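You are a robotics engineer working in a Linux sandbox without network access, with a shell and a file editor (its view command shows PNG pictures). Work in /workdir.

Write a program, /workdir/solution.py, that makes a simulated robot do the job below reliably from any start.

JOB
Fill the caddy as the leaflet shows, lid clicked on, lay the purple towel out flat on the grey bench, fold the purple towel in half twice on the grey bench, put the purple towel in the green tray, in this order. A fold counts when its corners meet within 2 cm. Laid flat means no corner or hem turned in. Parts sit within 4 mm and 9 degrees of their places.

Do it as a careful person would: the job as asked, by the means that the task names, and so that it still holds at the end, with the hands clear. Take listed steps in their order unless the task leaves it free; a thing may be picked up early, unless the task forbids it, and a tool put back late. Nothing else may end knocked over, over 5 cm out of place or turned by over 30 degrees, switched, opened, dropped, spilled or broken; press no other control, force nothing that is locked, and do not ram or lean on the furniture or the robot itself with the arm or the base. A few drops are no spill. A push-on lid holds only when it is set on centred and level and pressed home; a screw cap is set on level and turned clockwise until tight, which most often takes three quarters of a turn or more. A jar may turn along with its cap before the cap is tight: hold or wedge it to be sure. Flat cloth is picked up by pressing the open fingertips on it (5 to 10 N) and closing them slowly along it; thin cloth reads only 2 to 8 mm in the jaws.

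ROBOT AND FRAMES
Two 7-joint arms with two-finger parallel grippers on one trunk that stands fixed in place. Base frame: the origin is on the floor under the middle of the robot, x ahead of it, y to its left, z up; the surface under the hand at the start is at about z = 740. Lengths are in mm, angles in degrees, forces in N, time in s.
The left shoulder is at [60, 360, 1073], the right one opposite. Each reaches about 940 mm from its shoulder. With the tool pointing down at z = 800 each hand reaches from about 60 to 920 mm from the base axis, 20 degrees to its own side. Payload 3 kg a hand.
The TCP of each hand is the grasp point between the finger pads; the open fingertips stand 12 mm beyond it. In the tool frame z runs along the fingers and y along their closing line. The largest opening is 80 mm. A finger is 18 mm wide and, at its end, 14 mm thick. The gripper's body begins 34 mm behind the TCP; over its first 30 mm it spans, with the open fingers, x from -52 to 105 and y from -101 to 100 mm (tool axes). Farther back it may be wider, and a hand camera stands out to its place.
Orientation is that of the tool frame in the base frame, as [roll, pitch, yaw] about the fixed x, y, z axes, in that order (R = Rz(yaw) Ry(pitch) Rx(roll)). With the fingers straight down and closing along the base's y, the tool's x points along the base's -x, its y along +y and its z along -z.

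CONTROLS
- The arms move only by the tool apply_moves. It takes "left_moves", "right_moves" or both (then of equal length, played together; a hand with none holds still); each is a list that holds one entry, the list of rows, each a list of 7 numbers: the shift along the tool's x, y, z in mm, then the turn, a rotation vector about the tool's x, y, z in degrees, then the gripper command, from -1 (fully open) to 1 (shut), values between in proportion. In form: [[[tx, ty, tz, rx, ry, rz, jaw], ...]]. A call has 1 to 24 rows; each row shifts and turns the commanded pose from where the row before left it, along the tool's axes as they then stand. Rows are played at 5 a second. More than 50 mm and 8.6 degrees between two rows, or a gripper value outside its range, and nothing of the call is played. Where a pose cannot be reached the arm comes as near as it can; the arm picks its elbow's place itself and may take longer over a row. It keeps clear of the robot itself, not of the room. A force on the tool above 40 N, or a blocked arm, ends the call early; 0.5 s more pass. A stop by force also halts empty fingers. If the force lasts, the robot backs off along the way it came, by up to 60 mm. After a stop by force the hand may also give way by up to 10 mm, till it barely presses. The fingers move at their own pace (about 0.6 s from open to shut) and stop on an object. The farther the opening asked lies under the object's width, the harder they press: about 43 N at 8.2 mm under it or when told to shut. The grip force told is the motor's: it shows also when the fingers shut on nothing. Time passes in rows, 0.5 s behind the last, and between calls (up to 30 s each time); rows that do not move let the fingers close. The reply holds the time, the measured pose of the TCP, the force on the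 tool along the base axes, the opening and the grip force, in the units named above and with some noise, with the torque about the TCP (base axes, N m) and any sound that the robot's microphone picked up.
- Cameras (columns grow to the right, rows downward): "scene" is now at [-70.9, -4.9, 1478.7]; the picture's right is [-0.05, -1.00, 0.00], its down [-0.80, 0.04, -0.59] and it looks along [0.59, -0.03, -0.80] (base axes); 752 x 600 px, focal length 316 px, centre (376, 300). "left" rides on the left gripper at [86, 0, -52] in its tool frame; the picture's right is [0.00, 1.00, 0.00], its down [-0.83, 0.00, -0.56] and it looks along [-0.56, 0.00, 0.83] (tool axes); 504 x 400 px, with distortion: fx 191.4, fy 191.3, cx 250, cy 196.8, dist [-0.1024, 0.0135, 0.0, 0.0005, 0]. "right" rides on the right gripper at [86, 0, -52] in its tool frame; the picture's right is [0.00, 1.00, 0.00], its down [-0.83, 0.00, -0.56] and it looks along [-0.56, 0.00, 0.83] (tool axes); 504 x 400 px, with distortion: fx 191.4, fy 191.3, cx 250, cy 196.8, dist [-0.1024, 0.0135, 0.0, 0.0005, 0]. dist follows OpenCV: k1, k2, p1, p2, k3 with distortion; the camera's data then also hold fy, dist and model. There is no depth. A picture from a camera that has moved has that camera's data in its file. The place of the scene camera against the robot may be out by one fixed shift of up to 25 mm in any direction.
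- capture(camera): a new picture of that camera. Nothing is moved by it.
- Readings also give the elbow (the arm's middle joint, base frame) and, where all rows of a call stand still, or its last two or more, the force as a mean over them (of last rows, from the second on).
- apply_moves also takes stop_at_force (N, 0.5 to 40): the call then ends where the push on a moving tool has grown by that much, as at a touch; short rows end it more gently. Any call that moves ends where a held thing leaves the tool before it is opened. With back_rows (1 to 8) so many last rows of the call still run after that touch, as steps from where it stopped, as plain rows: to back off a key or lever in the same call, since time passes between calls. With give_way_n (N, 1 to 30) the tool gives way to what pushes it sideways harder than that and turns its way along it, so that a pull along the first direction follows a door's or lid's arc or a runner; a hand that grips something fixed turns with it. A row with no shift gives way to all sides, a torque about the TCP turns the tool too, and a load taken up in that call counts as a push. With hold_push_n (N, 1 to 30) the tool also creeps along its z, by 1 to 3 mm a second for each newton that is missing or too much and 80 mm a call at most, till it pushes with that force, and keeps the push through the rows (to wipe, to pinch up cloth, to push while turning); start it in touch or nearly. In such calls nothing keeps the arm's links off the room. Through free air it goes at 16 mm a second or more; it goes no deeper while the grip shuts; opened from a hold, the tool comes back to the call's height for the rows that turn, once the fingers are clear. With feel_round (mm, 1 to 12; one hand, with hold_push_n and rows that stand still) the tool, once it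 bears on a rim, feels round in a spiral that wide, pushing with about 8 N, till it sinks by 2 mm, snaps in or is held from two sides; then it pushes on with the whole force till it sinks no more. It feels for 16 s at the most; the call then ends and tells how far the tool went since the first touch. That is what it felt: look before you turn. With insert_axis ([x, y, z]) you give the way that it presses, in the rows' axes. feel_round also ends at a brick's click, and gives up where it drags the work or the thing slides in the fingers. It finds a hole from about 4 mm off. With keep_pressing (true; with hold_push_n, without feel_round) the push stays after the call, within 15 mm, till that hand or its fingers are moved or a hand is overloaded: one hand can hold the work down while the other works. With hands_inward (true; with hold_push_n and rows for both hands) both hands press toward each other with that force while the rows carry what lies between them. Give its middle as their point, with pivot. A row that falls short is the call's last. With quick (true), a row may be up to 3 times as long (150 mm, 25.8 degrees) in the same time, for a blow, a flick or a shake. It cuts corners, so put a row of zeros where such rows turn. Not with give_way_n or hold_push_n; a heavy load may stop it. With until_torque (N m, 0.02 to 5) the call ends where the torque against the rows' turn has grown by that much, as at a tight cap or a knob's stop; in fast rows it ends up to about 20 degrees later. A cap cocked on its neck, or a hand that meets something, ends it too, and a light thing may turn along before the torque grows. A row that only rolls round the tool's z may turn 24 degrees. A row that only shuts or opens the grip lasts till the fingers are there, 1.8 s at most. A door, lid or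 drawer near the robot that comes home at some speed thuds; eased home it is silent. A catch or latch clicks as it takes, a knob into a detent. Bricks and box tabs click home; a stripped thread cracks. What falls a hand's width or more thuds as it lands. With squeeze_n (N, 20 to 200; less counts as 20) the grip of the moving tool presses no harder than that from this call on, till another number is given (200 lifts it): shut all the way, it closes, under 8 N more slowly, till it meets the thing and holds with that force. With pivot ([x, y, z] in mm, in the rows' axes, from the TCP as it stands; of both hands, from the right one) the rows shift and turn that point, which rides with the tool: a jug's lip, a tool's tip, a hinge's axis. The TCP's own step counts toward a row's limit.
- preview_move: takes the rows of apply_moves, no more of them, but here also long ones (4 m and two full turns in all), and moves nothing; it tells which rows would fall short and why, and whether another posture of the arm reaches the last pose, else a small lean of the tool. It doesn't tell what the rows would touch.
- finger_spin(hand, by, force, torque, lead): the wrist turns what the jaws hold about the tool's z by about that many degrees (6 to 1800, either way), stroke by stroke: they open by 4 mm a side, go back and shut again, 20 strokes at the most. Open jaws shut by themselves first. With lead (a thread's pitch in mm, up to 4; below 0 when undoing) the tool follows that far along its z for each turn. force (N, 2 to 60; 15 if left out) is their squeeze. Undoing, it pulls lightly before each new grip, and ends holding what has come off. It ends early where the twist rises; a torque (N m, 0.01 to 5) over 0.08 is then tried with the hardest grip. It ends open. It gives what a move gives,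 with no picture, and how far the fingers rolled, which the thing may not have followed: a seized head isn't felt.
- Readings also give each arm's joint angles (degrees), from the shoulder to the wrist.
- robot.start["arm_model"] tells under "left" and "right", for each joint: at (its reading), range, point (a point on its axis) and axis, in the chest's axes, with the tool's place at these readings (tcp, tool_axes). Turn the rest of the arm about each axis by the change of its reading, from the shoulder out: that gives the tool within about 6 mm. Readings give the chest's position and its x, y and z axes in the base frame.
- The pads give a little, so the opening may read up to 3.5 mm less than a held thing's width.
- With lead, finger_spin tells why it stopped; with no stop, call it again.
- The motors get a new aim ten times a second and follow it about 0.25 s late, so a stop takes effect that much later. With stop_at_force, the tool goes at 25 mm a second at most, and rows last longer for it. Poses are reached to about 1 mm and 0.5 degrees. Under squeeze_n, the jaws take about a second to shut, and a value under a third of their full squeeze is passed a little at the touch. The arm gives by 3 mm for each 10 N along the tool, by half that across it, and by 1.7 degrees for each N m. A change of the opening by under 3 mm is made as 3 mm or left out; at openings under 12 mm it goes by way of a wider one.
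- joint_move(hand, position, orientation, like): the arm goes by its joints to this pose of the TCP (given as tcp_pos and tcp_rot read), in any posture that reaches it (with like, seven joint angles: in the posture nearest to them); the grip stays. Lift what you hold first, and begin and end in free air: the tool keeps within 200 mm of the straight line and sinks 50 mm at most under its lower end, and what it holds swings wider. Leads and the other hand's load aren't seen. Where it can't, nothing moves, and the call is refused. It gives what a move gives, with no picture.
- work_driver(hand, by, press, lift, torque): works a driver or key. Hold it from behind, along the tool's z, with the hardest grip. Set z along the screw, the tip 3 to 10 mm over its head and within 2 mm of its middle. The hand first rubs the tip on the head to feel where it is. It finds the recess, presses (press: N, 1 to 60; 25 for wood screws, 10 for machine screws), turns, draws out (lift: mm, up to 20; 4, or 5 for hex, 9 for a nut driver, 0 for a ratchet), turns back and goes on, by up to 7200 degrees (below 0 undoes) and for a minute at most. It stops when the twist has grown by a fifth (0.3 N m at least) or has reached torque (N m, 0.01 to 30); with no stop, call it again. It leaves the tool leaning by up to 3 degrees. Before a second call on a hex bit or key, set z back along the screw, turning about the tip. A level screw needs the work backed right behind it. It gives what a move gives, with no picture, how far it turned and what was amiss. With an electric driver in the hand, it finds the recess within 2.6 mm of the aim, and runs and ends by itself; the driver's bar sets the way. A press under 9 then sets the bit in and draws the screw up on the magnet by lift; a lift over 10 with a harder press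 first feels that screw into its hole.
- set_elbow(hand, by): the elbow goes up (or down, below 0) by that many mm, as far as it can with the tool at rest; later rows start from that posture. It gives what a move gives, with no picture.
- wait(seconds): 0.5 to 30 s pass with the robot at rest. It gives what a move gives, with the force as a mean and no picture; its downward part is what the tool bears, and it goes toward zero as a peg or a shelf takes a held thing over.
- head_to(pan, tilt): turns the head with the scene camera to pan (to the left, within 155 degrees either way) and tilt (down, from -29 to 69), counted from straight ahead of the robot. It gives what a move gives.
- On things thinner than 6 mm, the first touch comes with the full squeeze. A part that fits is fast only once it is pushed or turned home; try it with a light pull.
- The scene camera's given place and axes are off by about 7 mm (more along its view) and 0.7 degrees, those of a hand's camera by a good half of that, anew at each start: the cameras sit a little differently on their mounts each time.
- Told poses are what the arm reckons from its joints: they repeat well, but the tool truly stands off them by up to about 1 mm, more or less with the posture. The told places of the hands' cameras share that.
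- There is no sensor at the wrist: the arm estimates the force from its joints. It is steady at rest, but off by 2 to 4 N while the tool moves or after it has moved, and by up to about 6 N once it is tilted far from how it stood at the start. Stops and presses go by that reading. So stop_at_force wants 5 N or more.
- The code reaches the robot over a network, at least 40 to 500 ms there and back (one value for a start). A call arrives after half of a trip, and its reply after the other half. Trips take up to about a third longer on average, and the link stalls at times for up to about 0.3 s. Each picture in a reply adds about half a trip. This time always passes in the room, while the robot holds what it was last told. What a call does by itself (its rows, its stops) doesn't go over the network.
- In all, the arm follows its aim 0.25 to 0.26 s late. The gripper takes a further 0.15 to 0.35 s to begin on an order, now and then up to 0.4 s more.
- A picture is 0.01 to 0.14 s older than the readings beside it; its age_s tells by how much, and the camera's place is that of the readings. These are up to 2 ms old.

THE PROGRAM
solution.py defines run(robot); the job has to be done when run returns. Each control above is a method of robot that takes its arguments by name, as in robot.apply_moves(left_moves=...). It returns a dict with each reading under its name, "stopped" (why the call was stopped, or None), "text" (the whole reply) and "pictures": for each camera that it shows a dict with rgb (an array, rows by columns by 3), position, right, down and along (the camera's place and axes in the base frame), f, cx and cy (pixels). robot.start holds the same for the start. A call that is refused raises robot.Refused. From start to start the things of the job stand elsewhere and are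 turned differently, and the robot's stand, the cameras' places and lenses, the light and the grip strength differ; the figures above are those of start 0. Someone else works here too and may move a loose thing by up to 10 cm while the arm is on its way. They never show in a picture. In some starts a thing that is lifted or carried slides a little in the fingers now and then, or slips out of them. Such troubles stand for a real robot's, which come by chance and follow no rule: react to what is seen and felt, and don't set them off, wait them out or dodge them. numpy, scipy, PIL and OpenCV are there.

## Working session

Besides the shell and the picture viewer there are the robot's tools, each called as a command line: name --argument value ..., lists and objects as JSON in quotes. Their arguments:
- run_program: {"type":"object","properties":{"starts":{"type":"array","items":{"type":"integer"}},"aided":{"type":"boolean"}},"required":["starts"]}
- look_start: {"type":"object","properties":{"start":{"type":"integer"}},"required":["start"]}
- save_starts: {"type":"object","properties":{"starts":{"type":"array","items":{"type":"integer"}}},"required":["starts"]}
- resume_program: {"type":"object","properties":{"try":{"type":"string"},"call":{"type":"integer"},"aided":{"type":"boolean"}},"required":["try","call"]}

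Start 0 reads:
t: 0.0
left_tcp_pos: [670.6, 17.3, 1006.4]
left_tcp_rot: [-179.9, 0.1, 180.0]
left_wrist_force: [0.0, 0.0, 0.0]
left_wrist_torque: [0.0, 0.0, 0.0]
left_finger_gap: 80.2
left_grasp_force: 0.1
left_joint angles: [28.7, 30.1, 0.7, 85.5, -0.3, 64.3, 29.4]
left_elbow: [260.8, 248.9, 1304.8]
right_tcp_pos: [482.1, -364.1, 1080.5]
right_tcp_rot: [180.0, 0.0, -180.0]
right_wrist_force: [0.0, 0.0, 0.0]
right_wrist_torque: [0.0, 0.0, 0.0]
right_finger_gap: 80.2
right_grasp_force: 0.1
right_joint angles: [-0.7, -22.2, 0.1, 140.5, 0.1, 61.7, -0.6]
right_elbow: [17.0, -359.0, 1397.0]
chest position: [0.0, -0.2, 1073.1]
chest axes: [[1.0, 0.0, 0.0], [0.0, 1.0, 0.0], [0.0, 0.0, 1.0]]
head pan, tilt: [-3.1, 53.6]
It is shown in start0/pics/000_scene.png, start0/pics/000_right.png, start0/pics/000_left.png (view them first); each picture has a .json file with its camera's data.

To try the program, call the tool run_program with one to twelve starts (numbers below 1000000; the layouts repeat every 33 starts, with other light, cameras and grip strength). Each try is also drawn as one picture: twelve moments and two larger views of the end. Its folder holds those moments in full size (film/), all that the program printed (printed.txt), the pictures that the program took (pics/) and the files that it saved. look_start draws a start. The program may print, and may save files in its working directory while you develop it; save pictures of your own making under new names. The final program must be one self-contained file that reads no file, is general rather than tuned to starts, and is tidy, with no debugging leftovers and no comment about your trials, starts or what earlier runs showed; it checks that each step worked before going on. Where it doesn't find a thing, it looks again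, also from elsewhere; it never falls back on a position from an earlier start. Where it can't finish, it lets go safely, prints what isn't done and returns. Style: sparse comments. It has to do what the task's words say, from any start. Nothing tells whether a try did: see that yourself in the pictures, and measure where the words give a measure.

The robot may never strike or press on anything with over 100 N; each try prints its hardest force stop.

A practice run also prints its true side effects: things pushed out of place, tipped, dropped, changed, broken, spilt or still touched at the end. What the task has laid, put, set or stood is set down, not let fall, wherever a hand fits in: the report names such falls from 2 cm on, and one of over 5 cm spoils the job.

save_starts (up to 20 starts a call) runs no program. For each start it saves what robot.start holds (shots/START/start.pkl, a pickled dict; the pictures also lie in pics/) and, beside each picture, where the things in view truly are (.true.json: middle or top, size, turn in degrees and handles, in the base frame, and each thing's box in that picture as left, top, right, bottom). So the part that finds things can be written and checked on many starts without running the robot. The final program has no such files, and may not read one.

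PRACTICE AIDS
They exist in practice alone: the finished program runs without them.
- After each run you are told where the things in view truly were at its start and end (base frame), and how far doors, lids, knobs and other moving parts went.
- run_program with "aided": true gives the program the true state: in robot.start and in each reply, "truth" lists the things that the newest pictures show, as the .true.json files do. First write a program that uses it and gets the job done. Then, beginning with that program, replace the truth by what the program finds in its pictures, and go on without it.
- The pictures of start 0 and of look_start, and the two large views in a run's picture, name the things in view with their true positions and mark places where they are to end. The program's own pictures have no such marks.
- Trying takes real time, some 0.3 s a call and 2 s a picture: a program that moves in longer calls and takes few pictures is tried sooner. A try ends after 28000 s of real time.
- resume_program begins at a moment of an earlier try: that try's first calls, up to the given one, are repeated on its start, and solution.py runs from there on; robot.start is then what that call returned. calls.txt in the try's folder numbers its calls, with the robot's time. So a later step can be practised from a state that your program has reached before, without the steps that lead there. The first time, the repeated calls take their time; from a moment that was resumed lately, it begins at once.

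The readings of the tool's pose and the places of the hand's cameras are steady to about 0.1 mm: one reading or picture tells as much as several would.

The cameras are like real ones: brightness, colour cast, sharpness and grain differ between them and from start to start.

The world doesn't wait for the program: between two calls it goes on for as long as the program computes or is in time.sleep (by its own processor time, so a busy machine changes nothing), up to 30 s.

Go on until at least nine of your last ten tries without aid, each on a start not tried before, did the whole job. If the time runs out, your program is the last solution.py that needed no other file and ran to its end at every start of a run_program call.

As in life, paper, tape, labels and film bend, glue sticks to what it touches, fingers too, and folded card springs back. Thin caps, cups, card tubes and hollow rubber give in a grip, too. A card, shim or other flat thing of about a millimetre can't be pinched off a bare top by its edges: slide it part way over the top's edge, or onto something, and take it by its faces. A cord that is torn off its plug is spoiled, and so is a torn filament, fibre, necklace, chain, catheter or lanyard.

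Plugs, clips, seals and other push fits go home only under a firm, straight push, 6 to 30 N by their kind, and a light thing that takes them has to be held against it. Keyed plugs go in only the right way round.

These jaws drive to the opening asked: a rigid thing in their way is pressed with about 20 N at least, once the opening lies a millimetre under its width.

```bash
cd /workdir; ls -laR . | head -50; cat start0/pics/*.json; nproc; free -g; python3 -c "import cv2, scipy, numpy; print(cv2.__version__, scipy.__version__, numpy.__version__)"
```

```text
.:
total 16
drwxr-xr-x  4 agent agent 4096 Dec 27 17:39 .
drwxr-xr-x 22 root  root  4096 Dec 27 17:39 ..
drwxr-xr-x  2 agent agent 4096 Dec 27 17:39 pics
drwxr-xr-x  3 agent agent 4096 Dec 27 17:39 start0

./pics:
total 8
drwxr-xr-x 2 agent agent 4096 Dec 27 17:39 .
drwxr-xr-x 4 agent agent 4096 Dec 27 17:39 ..

./start0:
total 12
drwxr-xr-x 3 agent agent 4096 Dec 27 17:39 .
drwxr-xr-x 4 agent agent 4096 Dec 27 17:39 ..
drwxr-xr-x 2 agent agent 4096 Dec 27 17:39 pics

./start0/pics:
total 1240
drwxr-xr-x 2 agent agent   4096 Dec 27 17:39 .
drwxr-xr-x 3 agent agent   4096 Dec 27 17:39 ..
-rw-r--r-- 1 agent agent    269 Jan  1  1970 000_left.json
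-rw-r--r-- 1 agent agent 300778 Jan  1  1970 000_left.png
-rw-r--r-- 1 agent agent    269 Jan  1  1970 000_right.json
-rw-r--r-- 1 agent agent 305910 Jan  1  1970 000_right.png
-rw-r--r-- 1 agent agent    195 Jan  1  1970 000_scene.json
-rw-r--r-- 1 agent agent 638452 Jan  1  1970 000_scene.png
{"position": [584.4, 17.5, 1058.8], "right": [0.0014, 1.0, -0.0012], "down": [0.8266, -0.0005, 0.5628], "along": [0.5628, -0.0018, -0.8266], "f": 191.4, "cx": 250.0, "cy": 196.8, "fy": 191.3, "dist": [-0.1024, 0.0135, 0.0, 0.0005, 0], "model": "radial", "age_s": 0.053}{"position": [395.6, -363.3, 1132.2], "right": [0.0011, 1.0, 0.0012], "down": [0.8273, -0.0015, 0.5618], "along": [0.5618, 0.0004, -0.8273], "f": 191.4, "cx": 250.0, "cy": 196.8, "fy": 191.3, "dist": [-0.1024, 0.0135, 0.0, 0.0005, 0], "model": "radial", "age_s": 0.042}{"position": [-70.9, -4.9, 1478.7], "right": [-0.0533, -0.9986, 0.0], "down": [-0.8034, 0.0429, -0.594], "along": [0.5931, -0.0317, -0.8045], "f": 316.2, "cx": 376.0, "cy": 300.0, "age_s": 0.053}2
               total        used        free      shared  buff/cache   available
Mem:               3           0           3           0           0           3
Swap:              0           0           0
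4.12.0 1.16.1 2.3.5
```

View /workdir/start0/pics/000_scene.png

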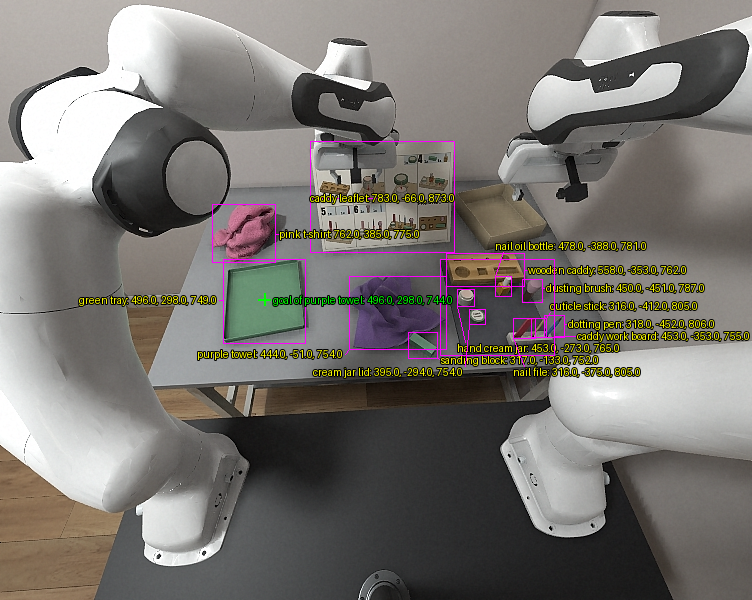

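View /workdir/start0/pics/000_right.png

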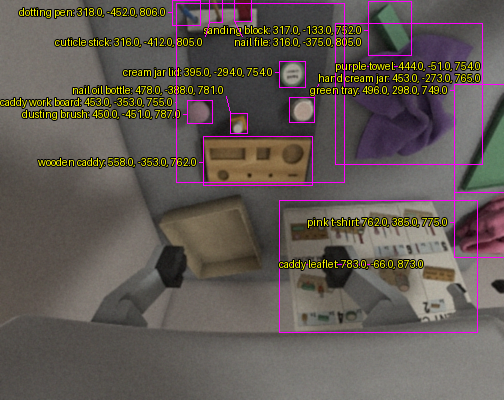

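View /workdir/start0/pics/000_left.png

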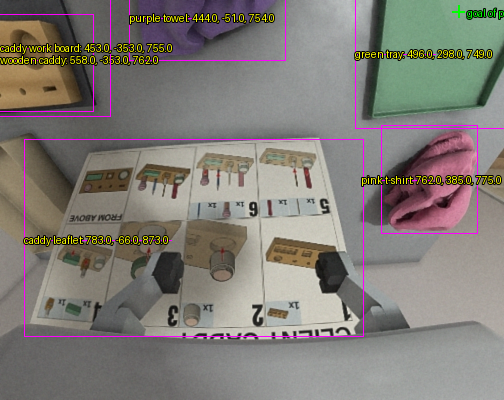

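save_starts --starts '[0,1,2,3,4,5,6,7,8,9,10,11,12,13,14,15,16,17,18,19]'

```text
shots/0: start.pkl, pics/000_scene.true.json, pics/000_right.true.json, pics/000_left.true.json
shots/1: start.pkl, pics/000_scene.true.json, pics/000_right.true.json, pics/000_left.true.json
shots/2: start.pkl, pics/000_scene.true.json, pics/000_right.true.json, pics/000_left.true.json
shots/3: start.pkl, pics/000_scene.true.json, pics/000_right.true.json, pics/000_left.true.json
shots/4: start.pkl, pics/000_scene.true.json, pics/000_right.true.json, pics/000_left.true.json
shots/5: start.pkl, pics/000_scene.true.json, pics/000_right.true.json, pics/000_left.true.json
shots/6: start.pkl, pics/000_scene.true.json, pics/000_right.true.json, pics/000_left.true.json
shots/7: start.pkl, pics/000_scene.true.json, pics/000_right.true.json, pics/000_left.true.json
shots/8: start.pkl, pics/000_scene.true.json, pics/000_right.true.json, pics/000_left.true.json
shots/9: start.pkl, pics/000_scene.true.json, pics/000_right.true.json, pics/000_left.true.json
shots/10: start.pkl, pics/000_scene.true.json, pics/000_right.true.json, pics/000_left.true.json
shots/11: start.pkl, pics/000_scene.true.json, pics/000_right.true.json, pics/000_left.true.json
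shots/12: start.pkl, pics/000_scene.true.json, pics/000_right.true.json, pics/000_left.true.json
shots/13: start.pkl, pics/000_scene.true.json, pics/000_right.true.json, pics/000_left.true.json
shots/14: start.pkl, pics/000_scene.true.json, pics/000_right.true.json, pics/000_left.true.json
shots/15: start.pkl, pics/000_scene.true.json, pics/000_right.true.json, pics/000_left.true.json
shots/16: start.pkl, pics/000_scene.true.json, pics/000_right.true.json, pics/000_left.true.json
shots/17: start.pkl, pics/000_scene.true.json, pics/000_right.true.json, pics/000_left.true.json
shots/18: start.pkl, pics/000_scene.true.json, pics/000_right.true.json, pics/000_left.true.json
shots/19: start.pkl, pics/000_scene.true.json, pics/000_right.true.json, pics/000_left.true.json
```

```bash
cd /workdir; ls -R shots | head -40; cat shots/0/pics/*scene*.true.json
```

```text
shots:
0
1
10
11
12
13
14
15
16
17
18
19
2
3
4
5
6
7
8
9

shots/0:
pics
start.pkl

shots/0/pics:
000_left.json
000_left.png
000_left.true.json
000_right.json
000_right.png
000_right.true.json
000_scene.json
000_scene.png
000_scene.true.json

shots/1:
pics
start.pkl
{"time_s": 0.0, "things": [{"name": "hand cream jar", "centre": [453.0, -273.0, 765.0], "size": [40.0, 40.0, 35.0], "yaw": -90.0, "tilt": 0, "foot_top_z": [748.0, 783.0], "box": [457, 289, 474, 306]}, {"name": "nail oil bottle", "centre": [478.0, -388.0, 781.0], "size": [25.0, 25.0, 66.0], "yaw": 14.0, "tilt": 0, "foot_top_z": [748.0, 814.0], "box": [495, 276, 511, 296]}, {"name": "sanding block", "centre": [317.0, -133.0, 752.0], "size": [70.0, 24.0, 24.0], "yaw": -132.0, "tilt": 0, "foot_top_z": [740.0, 764.0], "box": [408, 332, 437, 358]}, {"name": "nail file", "centre": [316.0, -375.0, 805.0], "size": [18.0, 4.0, 110.0], "yaw": -90.0, "tilt": 2, "foot_top_z":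 [750.0, 860.0], "box": [513, 318, 535, 338]}, {"name": "cuticle stick", "centre": [316.0, -412.0, 805.0], "size": [5.0, 5.0, 110.0], "yaw": -90.0, "tilt": 3, "foot_top_z": [750.0, 860.0], "box": [531, 318, 546, 337]}, {"name": "dotting pen", "centre": [318.0, -452.0, 806.0], "size": [8.0, 8.0, 111.0], "yaw": -90.0, "tilt": 0, "foot_top_z": [750.0, 861.0], "box": [544, 315, 564, 337]}, {"name": "dusting brush", "centre": [450.0, -451.0, 787.0], "size": [34.0, 34.0, 78.0], "yaw": -55.0, "tilt": 0, "foot_top_z": [748.0, 826.0], "box": [522, 279, 542, 302]}, {"name": "cream jar lid", "centre": [395.0, -294.0, 754.0], "size": [42.0, 42.0, 12.0], "yaw": -84.0, "tilt": 0, "foot_top_z": [748.0, 760.0], "box": [469, 309, 485, 324]}, {"name": "purple towel", "centre": [444.0, -51.0, 754.0], "corners": [[326.0, 45.0, 743.0], [391.0, -208.0, 750.0], [557.0, -128.0, 746.0], [489.0, 53.0, 757.0]], "top_z": 782.0, "own_corners": [[460.0, -40.0, 743.0], [557.0, -128.0, 746.0], [391.0, -208.0, 750.0], [326.0, 45.0, 743.0]], "lies_open": 0.46, "box": [349, 276, 446, 349]}, {"name": "grey bench", "top": [648.0, -48.0, 740.0], "size": [1190.0, 790.0], "yaw": -90.0}, {"name": "green tray", "top": [496.0, 298.0, 744.0], "size": [204.0, 244.0], "yaw": -81.0}, {"name": "caddy leaflet", "centre": [783.0, -66.0, 873.0], "size": [420.0, 193.0, 265.0], "yaw": -87.0, "tilt": 0, "foot_top_z": [740.0, 1005.0], "box": [310, 141, 454, 252]}, {"name": "wooden caddy", "centre": [558.0, -353.0, 762.0], "size": [210.0, 100.0, 28.0], "yaw": -90.0, "tilt": 0, "foot_top_z": [748.0, 776.0], "box": [446, 253, 524, 286]}, {"name": "caddy work board", "centre": [453.0, -353.0, 755.0], "size": [240.0, 330.0, 30.0], "yaw": -90.0, "tilt": 0, "foot_top_z": [740.0, 770.0], "box": [440, 259, 554, 355]}, {"name": "green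 tray", "centre": [496.0, 298.0, 749.0], "size": [210.0, 250.0, 18.0], "yaw": -81.0, "tilt": 0, "foot_top_z": [740.0, 758.0], "box": [223, 259, 305, 343]}, {"name": "pink t-shirt", "centre": [762.0, 385.0, 775.0], "corners": [[647.0, 415.0, 743.0], [813.0, 299.0, 800.0], [859.0, 383.0, 771.0], [751.0, 509.0, 743.0]], "top_z": 843.0, "own_corners": [[786.0, 325.0, 741.0], [739.0, 376.0, 741.0], [772.0, 493.0, 741.0], [801.0, 410.0, 741.0]], "lies_open": 0.17, "neck": [784.0, 401.0, 817.0], "box": [212, 204, 275, 262]}]}
```

save_starts --starts '[20,21,22,23,24,25,26,27,28,29,30,31,32]'

```text
shots/20: start.pkl, pics/000_scene.true.json, pics/000_right.true.json, pics/000_left.true.json
shots/21: start.pkl, pics/000_scene.true.json, pics/000_right.true.json, pics/000_left.true.json
shots/22: start.pkl, pics/000_scene.true.json, pics/000_right.true.json, pics/000_left.true.json
shots/23: start.pkl, pics/000_scene.true.json, pics/000_right.true.json, pics/000_left.true.json
shots/24: start.pkl, pics/000_scene.true.json, pics/000_right.true.json, pics/000_left.true.json
shots/25: start.pkl, pics/000_scene.true.json, pics/000_right.true.json, pics/000_left.true.json
shots/26: start.pkl, pics/000_scene.true.json, pics/000_right.true.json, pics/000_left.true.json
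shots/27: start.pkl, pics/000_scene.true.json, pics/000_right.true.json, pics/000_left.true.json
shots/28: start.pkl, pics/000_scene.true.json, pics/000_right.true.json, pics/000_left.true.json
shots/29: start.pkl, pics/000_scene.true.json, pics/000_right.true.json, pics/000_left.true.json
shots/30: start.pkl, pics/000_scene.true.json, pics/000_right.true.json, pics/000_left.true.json
shots/31: start.pkl, pics/000_scene.true.json, pics/000_right.true.json, pics/000_left.true.json
shots/32: start.pkl, pics/000_scene.true.json, pics/000_right.true.json, pics/000_left.true.json
```

```bash
cd /workdir; python3 -c "
import pickle
d=pickle.load(open('shots/0/start.pkl','rb'))
for k,v in d.items():
    if k=='pictures':
        for c,p in v.items(): print(c,{kk:(vv if kk!='rgb' else vv.shape) for kk,vv in p.items()})
    else: print(k,v)
"
python3 -c "
import cv2, numpy as np
for g in range(6):
    ims=[]
    for s in range(g*6,g*6+6):
        im=cv2.imread(f'shots/{s}/pics/000_scene.png')
        if im is None: im=np.zeros((600,752,3),np.uint8)
        im=im[80:440,100:680].copy()
        cv2.putText(im,str(s),(5,25),0,1,(0,0,255),2)
        ims.append(im)
    cv2.imwrite(f'pics/m{g}.png',np.vstack([np.hstack(ims[:3]),np.hstack(ims[3:])]))
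"
```

```text
stopped None
text t: 0.0
left_tcp_pos: [670.6, 17.3, 1006.4]
left_tcp_rot: [-179.9, 0.1, 180.0]
left_wrist_force: [0.0, 0.0, 0.0]
left_wrist_torque: [0.0, 0.0, 0.0]
left_finger_gap: 80.2
left_grasp_force: 0.1
left_joint angles: [28.7, 30.1, 0.7, 85.5, -0.3, 64.3, 29.4]
left_elbow: [260.8, 248.9, 1304.8]
right_tcp_pos: [482.1, -364.1, 1080.5]
right_tcp_rot: [180.0, 0.0, -180.0]
right_wrist_force: [0.0, 0.0, 0.0]
right_wrist_torque: [0.0, 0.0, 0.0]
right_finger_gap: 80.2
right_grasp_force: 0.1
right_joint angles: [-0.7, -22.2, 0.1, 140.5, 0.1, 61.7, -0.6]
right_elbow: [17.0, -359.0, 1397.0]
chest position: [0.0, -0.2, 1073.1]
chest axes: [[1.0, 0.0, 0.0], [0.0, 1.0, 0.0], [0.0, 0.0, 1.0]]
head pan, tilt: [-3.1, 53.6]
t 0.0
left_tcp_pos [670.6, 17.3, 1006.4]
left_tcp_rot [-179.9, 0.1, 180.0]
left_wrist_force [0.0, 0.0, 0.0]
left_wrist_torque [0.0, 0.0, 0.0]
left_finger_gap 80.2
left_grasp_force 0.1
left_joint angles [28.7, 30.1, 0.7, 85.5, -0.3, 64.3, 29.4]
left_elbow [260.8, 248.9, 1304.8]
right_tcp_pos [482.1, -364.1, 1080.5]
right_tcp_rot [180.0, 0.0, -180.0]
right_wrist_force [0.0, 0.0, 0.0]
right_wrist_torque [0.0, 0.0, 0.0]
right_finger_gap 80.2
right_grasp_force 0.1
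right_joint angles [-0.7, -22.2, 0.1, 140.5, 0.1, 61.7, -0.6]
right_elbow [17.0, -359.0, 1397.0]
chest position [0.0, -0.2, 1073.1]
chest axes [[1.0, 0.0, 0.0], [0.0, 1.0, 0.0], [0.0, 0.0, 1.0]]
head pan, tilt [-3.1, 53.6]
scene {'position': array([ -70.9,   -4.9, 1478.7]), 'right': array([-0.0533, -0.9986,  0.    ]), 'down': array([-0.8034,  0.0429, -0.594 ]), 'along': array([ 0.5931, -0.0317, -0.8045]), 'f': 316.2, 'cx': 376.0, 'cy': 300.0, 'age_s': 0.053, 'rgb': (600, 752, 3)}
right {'position': array([ 395.6, -363.3, 1132.2]), 'right': array([0.0011, 1.    , 0.0012]), 'down': array([ 0.8273, -0.0015,  0.5618]), 'along': array([ 5.618e-01,  4.000e-04, -8.273e-01]), 'f': 191.4, 'cx': 250.0, 'cy': 196.8, 'fy': 191.3, 'dist': array([-0.1024,  0.0135,  0.    ,  0.0005,  0.    ]), 'model': 'radial', 'age_s': 0.042, 'rgb': (400, 504, 3)}
left {'position': array([ 584.4,   17.5, 1058.8]), 'right': array([ 0.0014,  1.    , -0.0012]), 'down': array([ 8.266e-01, -5.000e-04,  5.628e-01]), 'along': array([ 0.5628, -0.0018, -0.8266]), 'f': 191.4, 'cx': 250.0, 'cy': 196.8, 'fy': 191.3, 'dist': array([-0.1024,  0.0135,  0.    ,  0.0005,  0.    ]), 'model': 'radial', 'age_s': 0.053, 'rgb': (400, 504, 3)}
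arm_model {'left': {'at': [28.71, 30.12, 0.71, 85.5, -0.3, 64.27, 29.44], 'range': [[-164.0, 164.0], [-99.0, 99.0], [-164.0, 164.0], [6.0, 174.0], [-164.0, 164.0], [-33.0, 179.0], [-209.0, 119.0]], 'point': [[60.0, 360.0, 0.0], [60.0, 360.0, 0.0], [199.1, 283.8, 273.3], [261.2, 248.6, 231.9], [593.8, 61.1, 140.3], [593.8, 61.1, 140.3], [670.6, 17.6, 33.5]], 'axis': [[0.0, 0.0, -1.0], [0.4804, 0.877, 0.0], [-0.4401, 0.2411, -0.865], [0.4898, 0.8718, -0.0062], [-0.7848, 0.444, 0.4324], [0.4918, 0.8707, -0.0014], [-0.0009, 0.0022, 1.0]], 'slides': [False, False, False, False, False, False, False], 'tcp': [670.7, 17.3, -66.5], 'tool_axes': [[-1.0, 0.0003, -0.0009], [0.0003, 1.0, -0.0022], [0.0009, -0.0022, -1.0]]}, 'right': {'at': [-0.71, -22.21, 0.13, 140.49, 0.06, 61.74, -0.6], 'range': [[-164.0, 164.0], [-99.0, 99.0], [-164.0, 164.0], [6.0, 174.0], [-164.0, 164.0], [-33.0, 179.0], [-209.0, 119.0]], 'point': [[60.0, -360.0, 0.0], [60.0, -360.0, 0.0], [-59.5, -358.5, 292.5], [16.9, -359.3, 323.7], [394.1, -363.2, 214.5], [394.1, -363.2, 214.5], [482.1, -364.2, 107.4]], 'axis': [[0.0, 0.0, 1.0], [0.0125, 0.9999, 0.0], [-0.3781, 0.0047, 0.9258], [0.0103, 0.9999, -0.0009], [0.8806, -0.0095, -0.4738], [0.0107, 0.9999, 0.0], [-0.0003, 0.0, -1.0]], 'slides': [False, False, False, False, False, False, False], 'tcp': [482.1, -364.2, 7.4], 'tool_axes': [[-1.0, 0.0003, 0.0003], [0.0003, 1.0, 0.0], [-0.0003, 0.0, -1.0]]}}[ WARN:0@2.160] global loadsave.cpp:275 findDecoder imread_('shots/33/pics/000_scene.png'): can't open/read file: check file path/integrity
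[ WARN:0@2.161] global loadsave.cpp:275 findDecoder imread_('shots/34/pics/000_scene.png'): can't open/read file: check file path/integrity
[ WARN:0@2.161] global loadsave.cpp:275 findDecoder imread_('shots/35/pics/000_scene.png'): can't open/read file: check file path/integrity
```

View /workdir/pics/m0.png

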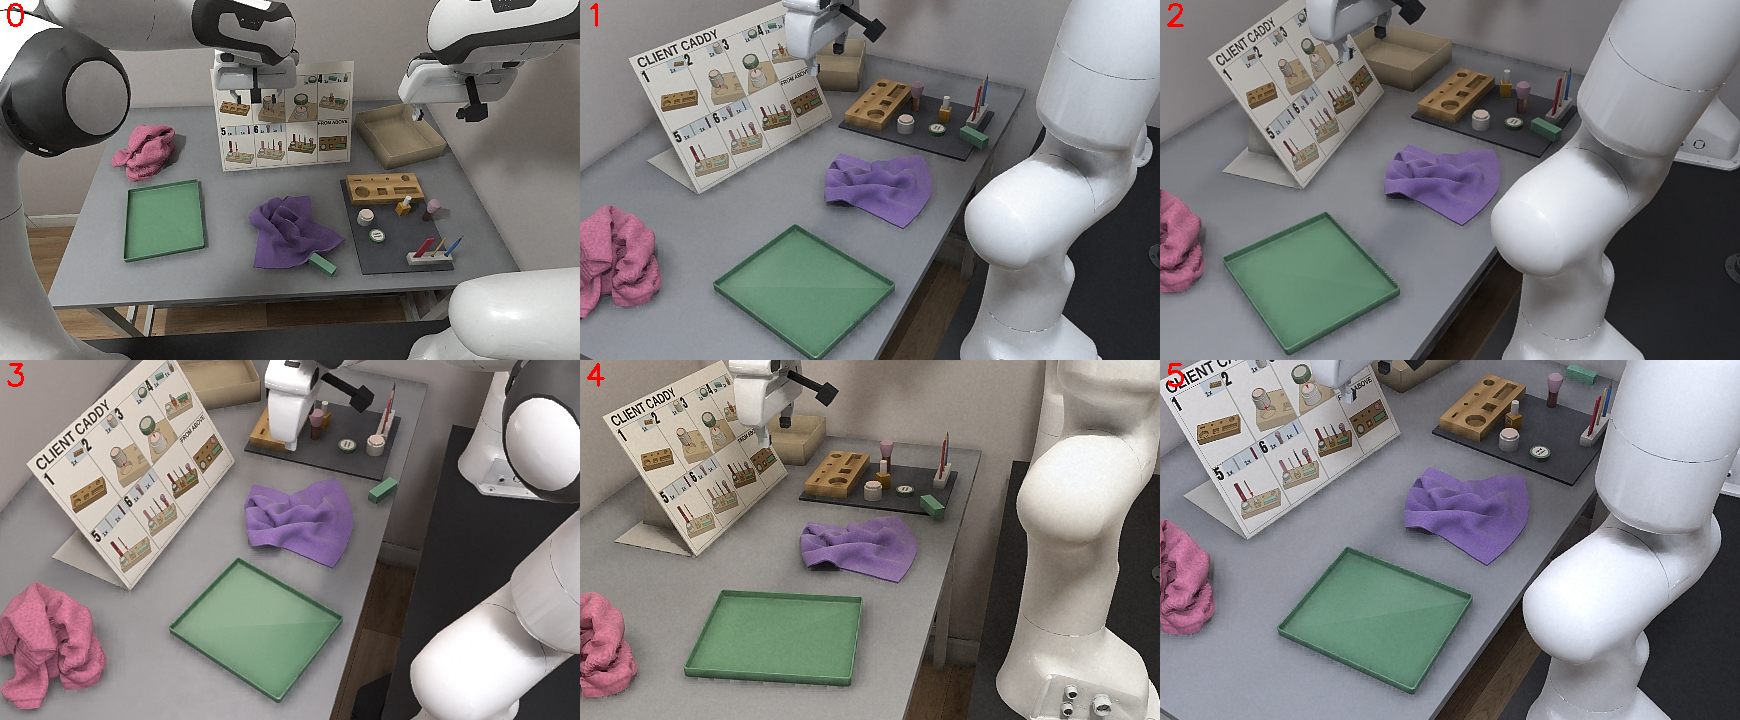

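View /workdir/pics/m1.png

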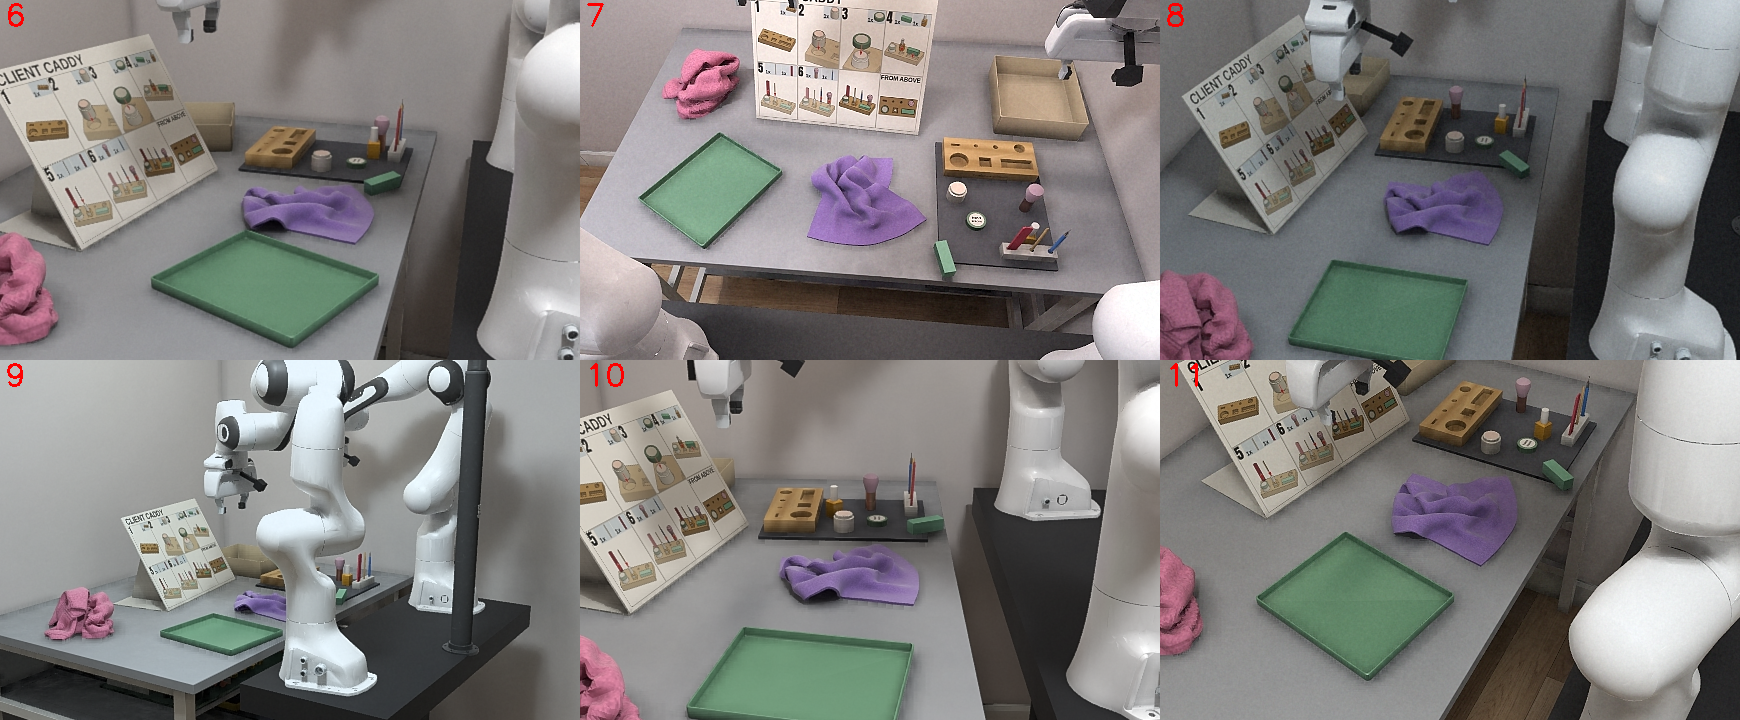

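View /workdir/pics/m2.png

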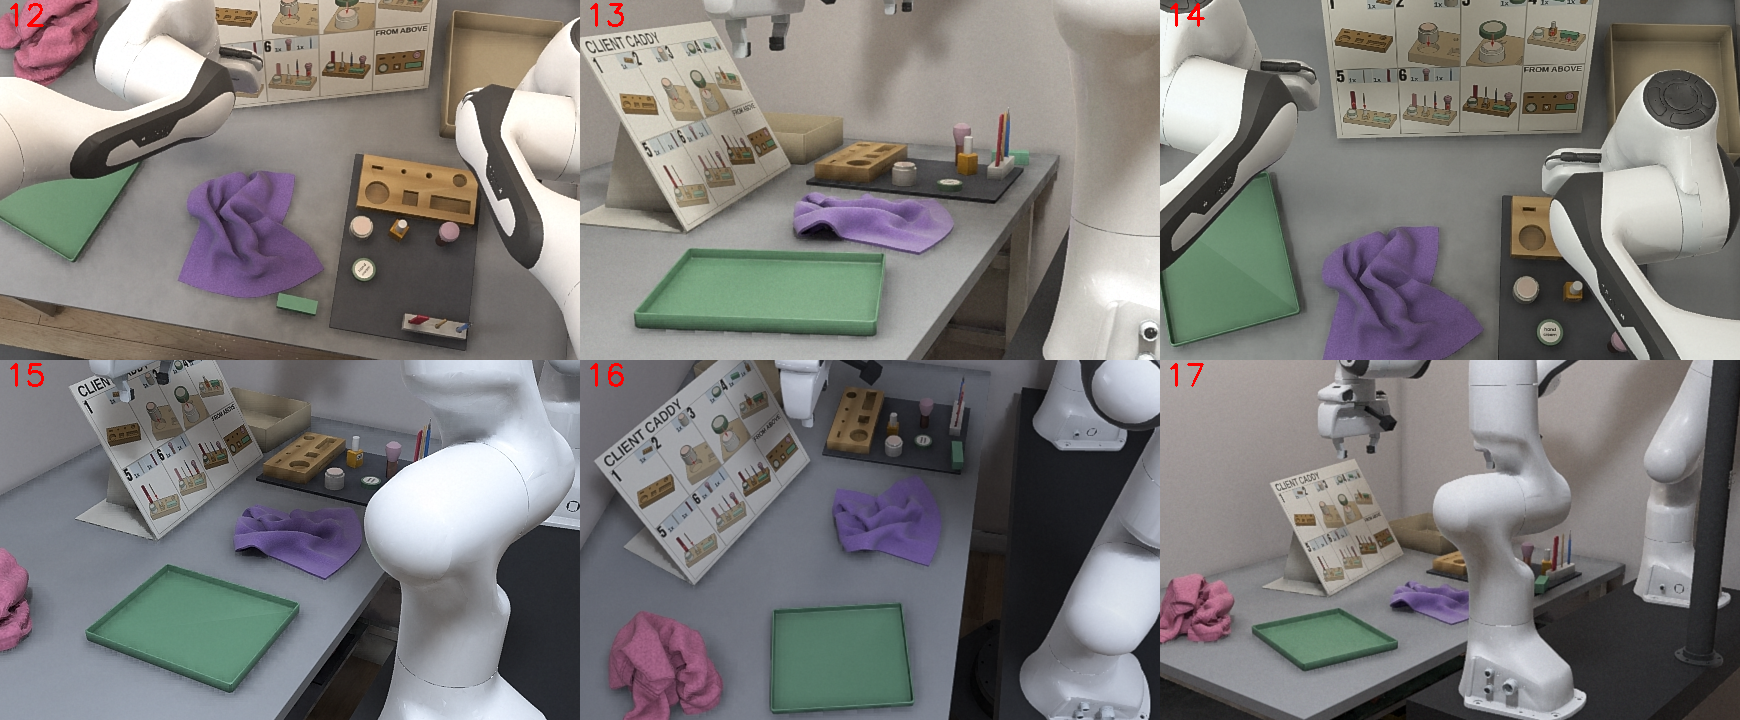

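```bash
cd /workdir; python3 -c "
import cv2, numpy as np
ims=[]
for s in range(18,33):
    im=cv2.imread(f'shots/{s}/pics/000_scene.png')
    im=cv2.resize(im,(376,300),interpolation=cv2.INTER_AREA)
    cv2.putText(im,str(s),(5,25),0,1,(0,0,255),2)
    ims.append(im)
cv2.imwrite('pics/m3.png',np.vstack([np.hstack(ims[i*5:i*5+5]) for i in range(3)]))
"
cat > tab.py <<'E'
import json,pickle,numpy as np
T={}
for s in range(33):
    T[s]={}
    for c in ('scene','left','right'):
        for t in json.load(open(f'shots/{s}/pics/000_{c}.true.json'))['things']:
            T[s].setdefault(t['name']+('_top' if 'top' in t else ''),t)
pickle.dump(T,open('truth.pkl','wb'))
def f(s,n):
    t=T[s].get(n)
    if not t: return ' '*15
    c=t.get('centre',t.get('top'))
    return '%4d,%4d,%4d '%(c[0],c[1],t.get('yaw',0))
for group in (['wooden caddy','caddy work board','hand cream jar','cream jar lid','nail oil bottle','dusting brush','sanding block','cuticle stick'],['grey bench_top','purple towel','green tray','caddy leaflet','pink t-shirt']):
    print('   ',''.join(n[:14].ljust(15) for n in group))
    for s in range(33):
        print('%2d'%s,''.join(f(s,n) for n in group), T[s]['grey bench_top']['top'][2] if 'purple towel' in group else '')
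print(set(k for s in T for k in T[s]))
for n in T[0]:
    print(n,set(tuple(T[s][n].get('size',())) for s in T if n in T[s]))
E
python3 tab.py
```

```text
    wooden caddy   caddy work boa hand cream jar cream jar lid  nail oil bottl dusting brush  sanding block  cuticle stick  
 0  558,-353, -90  453,-353, -90  453,-273, -90  395,-294, -84  478,-388,  14  450,-451, -55  317,-133,-132  316,-412, -90  
 1  558,-253, -90  453,-253, -90  460,-186,-140  388,-213, -90  390,-272,   7  474,-287, 163  296,-214, -22  317,-312, -90  
 2  558,-253, -90  453,-253, -90  453,-173, -90  388,-213, -90  467,-333,  31  399,-278, -48  312,-219, -17  317,-312, -90  
 3  558,-353, -90  453,-353, -90  324,-325,  42  388,-313, -90  464,-378,  76  470,-326,   6  277,-195,-120  316,-412, -90  
 4  558,-253, -90  453,-253, -90  453,-173, -90  388,-213, -90  444,-232, -46  460,-331,  59  313,-140, -54  317,-312, -90  
 5  558,-253, -90  453,-253, -90  453,-173, -90  383,-178,-103  475,-234, 158  442,-357,  81  436,-507, 179  317,-312, -90  
 6  558,-253, -90  453,-253, -90  453,-173, -90  388,-213, -90  364,-278, -79  356,-327, -89  319,-104,-133  316,-312, -90  
 7  558,-253, -90  453,-253, -90  453,-173, -90  388,-213, -90  349,-311, 174  433,-323, -90  289,-141,  14  317,-312, -90  
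 8  558,-253, -90  453,-253, -90  449,-183, -24  388,-213, -90  359,-281,  81  472,-327, -81  311,-124, -39  317,-312, -90  
 9  558,-353, -90  453,-353, -90  453,-273, -90  388,-313, -90  365,-389,  89  414,-426, -76  296,-218, -74  317,-412, -90  
10  558,-253, -90  453,-253, -90  453,-173, -90  388,-213, -90  477,-251,  44  403,-303, -35  292,-179,  28  316,-312, -90  
11  608,-303, -90  503,-303, -90  503,-223, -90  438,-263, -90  425,-316, -20  505,-390,  16  344,-189, -34  367,-362, -90  
12  558,-253, -90  453,-253, -90  470,-162,  -5  398,-178, -32  476,-228, -25  476,-309,   9  317, -71, -92  317,-312, -90  
13  558,-253, -90  453,-253, -90  453,-173, -90  373,-170,  -9  373,-287,  59  400,-344,  45  327,-433,-169  317,-312, -90  
14  558,-253, -90  453,-253, -90  453,-173, -90  388,-213, -90  453,-248, -90  372,-316, 140  299,-149, 136  317,-312, -90  
15  558,-303, -90  453,-303, -90  453,-223, -90  388,-263, -90  457,-340,-106  365,-320, 162                 317,-362, -90  
16  558,-253, -90  453,-253, -90  453,-173, -90  388,-213, -90  464,-225,  92  394,-278,-144  304,-177, -81  316,-312, -90  
17  558,-253, -90  453,-253, -90  453,-173, -90  377,-199, 147  353,-300, 117  407,-291,  65  297,-181, 110  316,-312, -90  
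18  558,-253, -90  453,-253, -90  453,-173, -90  388,-213, -90  352,-307,  85  424,-295,  85  289,-155, 116  317,-312, -90  
19  558,-353, -90  453,-353, -90  458,-311,-134  389,-284, 151  377,-381, 129  460,-436,  50  263,-274, 101  317,-412, -90  
20  558,-253, -90  453,-253, -90  389,-154,  94  464,-189,  72  409,-219, 161  395,-286,-137  301,-173,-134  317,-312, -90  
21  558,-253, -90  453,-253, -90  463,-212, 120  388,-213, -90  464,-269, 121  369,-278,-166  297,-121,  65  317,-312, -90  
22  558,-353, -90  453,-353, -90  472,-256,   8  388,-313, -90  388,-365,  92  444,-387, -36  264,-420,  88  317,-412, -90  
23  558,-253, -90  453,-253, -90  453,-156, 109  388,-213, -90  352,-283, 174  448,-353,-171  309, -94,-173  316,-312, -90  
24  558,-253, -90  453,-253, -90  453,-173, -90  335,-165,  11  429,-259,  20  406,-314,  42  328,-479,  10  317,-312, -90  
25  558,-253, -90  453,-253, -90  453,-173, -90  388,-213, -90  429,-263, -64  476,-254,  91  297, -74,  99  317,-312, -90  
26  558,-253, -90  453,-253, -90  453,-173, -90  388,-213, -90  437,-273, 162  403,-331,  47  278,-150, -46  317,-312, -90  
27  558,-353, -90  453,-353, -90  418,-259, 179  388,-313, -90  453,-348, -90  367,-401,  69  323,-285, -90  317,-412, -90  
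28  558,-253, -90  453,-253, -90  453,-173, -90  388,-213, -90  361,-284,-100  384,-334,   5  310,-232,-170  316,-312, -90  
29  558,-303, -90  453,-303, -90  467,-212, 164  388,-263, -90  478,-355, 103  420,-347,  30  299,-250, -40  317,-362, -90  
30  558,-353, -90  453,-353, -90  453,-273, -90  388,-313, -90  475,-346,  -3  402,-390, 138  302,-250,  22  316,-412, -90  
31  558,-253, -90  453,-253, -90  455,-216, 139  388,-213, -90  471,-276,   4  359,-347,-156  259,-368,  76  317,-312, -90  
32  558,-403, -90  453,-403, -90  453,-342, -22  388,-363, -90  388,-456,  19  467,-488,-110  299,-366, -42  317,-462, -90  
    grey bench_top purple towel   green tray     caddy leaflet  pink t-shirt   
 0  648, -48, -90  444, -51,   0  496, 298, -81  783, -66, -87  762, 385,   0  740.0
 1  648,  52, -90  444,  48,   0  421, 373,-103  795,  15,-105                 740.0
 2  648,  52, -90  444,  48,   0  485, 397,-112  792,  26, -79                 740.0
 3  648, -48, -90  444, -52,   0  424, 226,-107  749,   5, -98                 740.0
 4  648,  52, -90  444,  48,   0  474, 350, -80  802, -56, -94                 740.0
 5  648,  52, -90  444,  48,   0  420, 343, -85  792, 103, -97                 740.0
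 6  648,  52, -90  444,  48,   0  423, 317,-112  787,  70,-100                 740.0
 7  648,  52, -90  444,  48,   0  437, 381,-121  748, 114, -93                 740.0
 8  648,  52, -90  444,  48,   0  471, 369, -93  786, -32,-100                 740.0
 9  648, -48, -90  444, -52,   0  400, 242, -95  787, -46, -82                 740.0
10  648,  52, -90  444,  48,   0  469, 380, -99  796, -27,-106                 740.0
11  698,   2, -90  494,  -2,   0  521, 267,-101  840, -57,-100  812, 436,   0  740.0
12  648,  52, -90  444,  48,   0  477, 391,-110  809, -23, -74                 740.0
13  648,  52, -90  444,  48,   0  441, 337, -73  769, -17, -84                 740.0
14  648,  52, -90  444,  48,   0  488, 324, -72  819, -49, -86  762, 486,   0  740.0
15  648,   2, -90  444,  -2,   0  445, 301, -89  750, -82, -88  762, 436,   0  740.0
16  648,  52, -90  444,  48,   0                 800,  59,-109                 740.0
17  648,  52, -90  444,  48,   0  476, 382,-108  816,  -7, -75                 740.0
18  648,  52, -90  444,  48,   0  469, 335, -71  796,  -7, -89                 740.0
19  648, -48, -90  444, -52,   0  470, 255,-112  809,-100, -87                 740.0
20  648,  52, -90  444,  48,   0  455, 329, -58  820, -39, -96                 740.0
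21  648,  52, -90  444,  48,   0  454, 364,-115  773, -46, -89  762, 486,   0  740.0
22  648, -48, -90  444, -52,   0  416, 258, -88  747,  23, -74                 740.0
23  648,  52, -90  444,  48,   0  498, 395, -85  798,  -7, -78                 740.0
24  648,  52, -90  444,  48,   0  428, 390, -92  773, 101, -87                 740.0
25  648,  52, -90  444,  48,   0  456, 356,-101  789,  51,-103                 740.0
26  648,  52, -90  444,  48,   0                 803,  60, -81                 740.0
27  648, -48, -90  444, -52,   0  430, 278, -89  783,-108, -93                 740.0
28  648,  52, -90  444,  48,   0  433, 378, -73  766,  55, -83  762, 485,   0  740.0
29  648,   2, -90  444,  -2,   0  525, 277, -92                                740.0
30  648, -48, -90  444, -52,   0  523, 235, -88  757,-130, -93                 740.0
31  648,  52, -90  444,  48,   0  442, 332,-102  748, 117, -77                 740.0
32  648, -98, -90  444,-102,   0  491, 198, -78  820,-145, -91                 740.0
{'dusting brush', 'purple towel', 'grey bench_top', 'hand cream jar', 'dotting pen', 'caddy work board', 'pink t-shirt', 'cream jar lid', 'green tray', 'laundry bin', 'nail file', 'cuticle stick', 'nail oil bottle', 'wooden caddy', 'green tray_top', 'caddy leaflet', 'sanding block'}
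hand cream jar {(40.0, 40.0, 35.0)}
nail oil bottle {(25.0, 25.0, 66.0)}
sanding block {(70.0, 24.0, 24.0)}
nail file {(18.0, 4.0, 110.0)}
cuticle stick {(5.0, 5.0, 110.0)}
dotting pen {(8.0, 8.0, 111.0)}
dusting brush {(34.0, 34.0, 78.0)}
cream jar lid {(42.0, 42.0, 12.0)}
purple towel {()}
grey bench_top {(1190.0, 790.0)}
green tray_top {(204.0, 244.0)}
caddy leaflet {(420.0, 193.0, 265.0)}
wooden caddy {(210.0, 100.0, 28.0)}
caddy work board {(240.0, 330.0, 30.0)}
green tray {(210.0, 250.0, 18.0)}
pink t-shirt {()}
```

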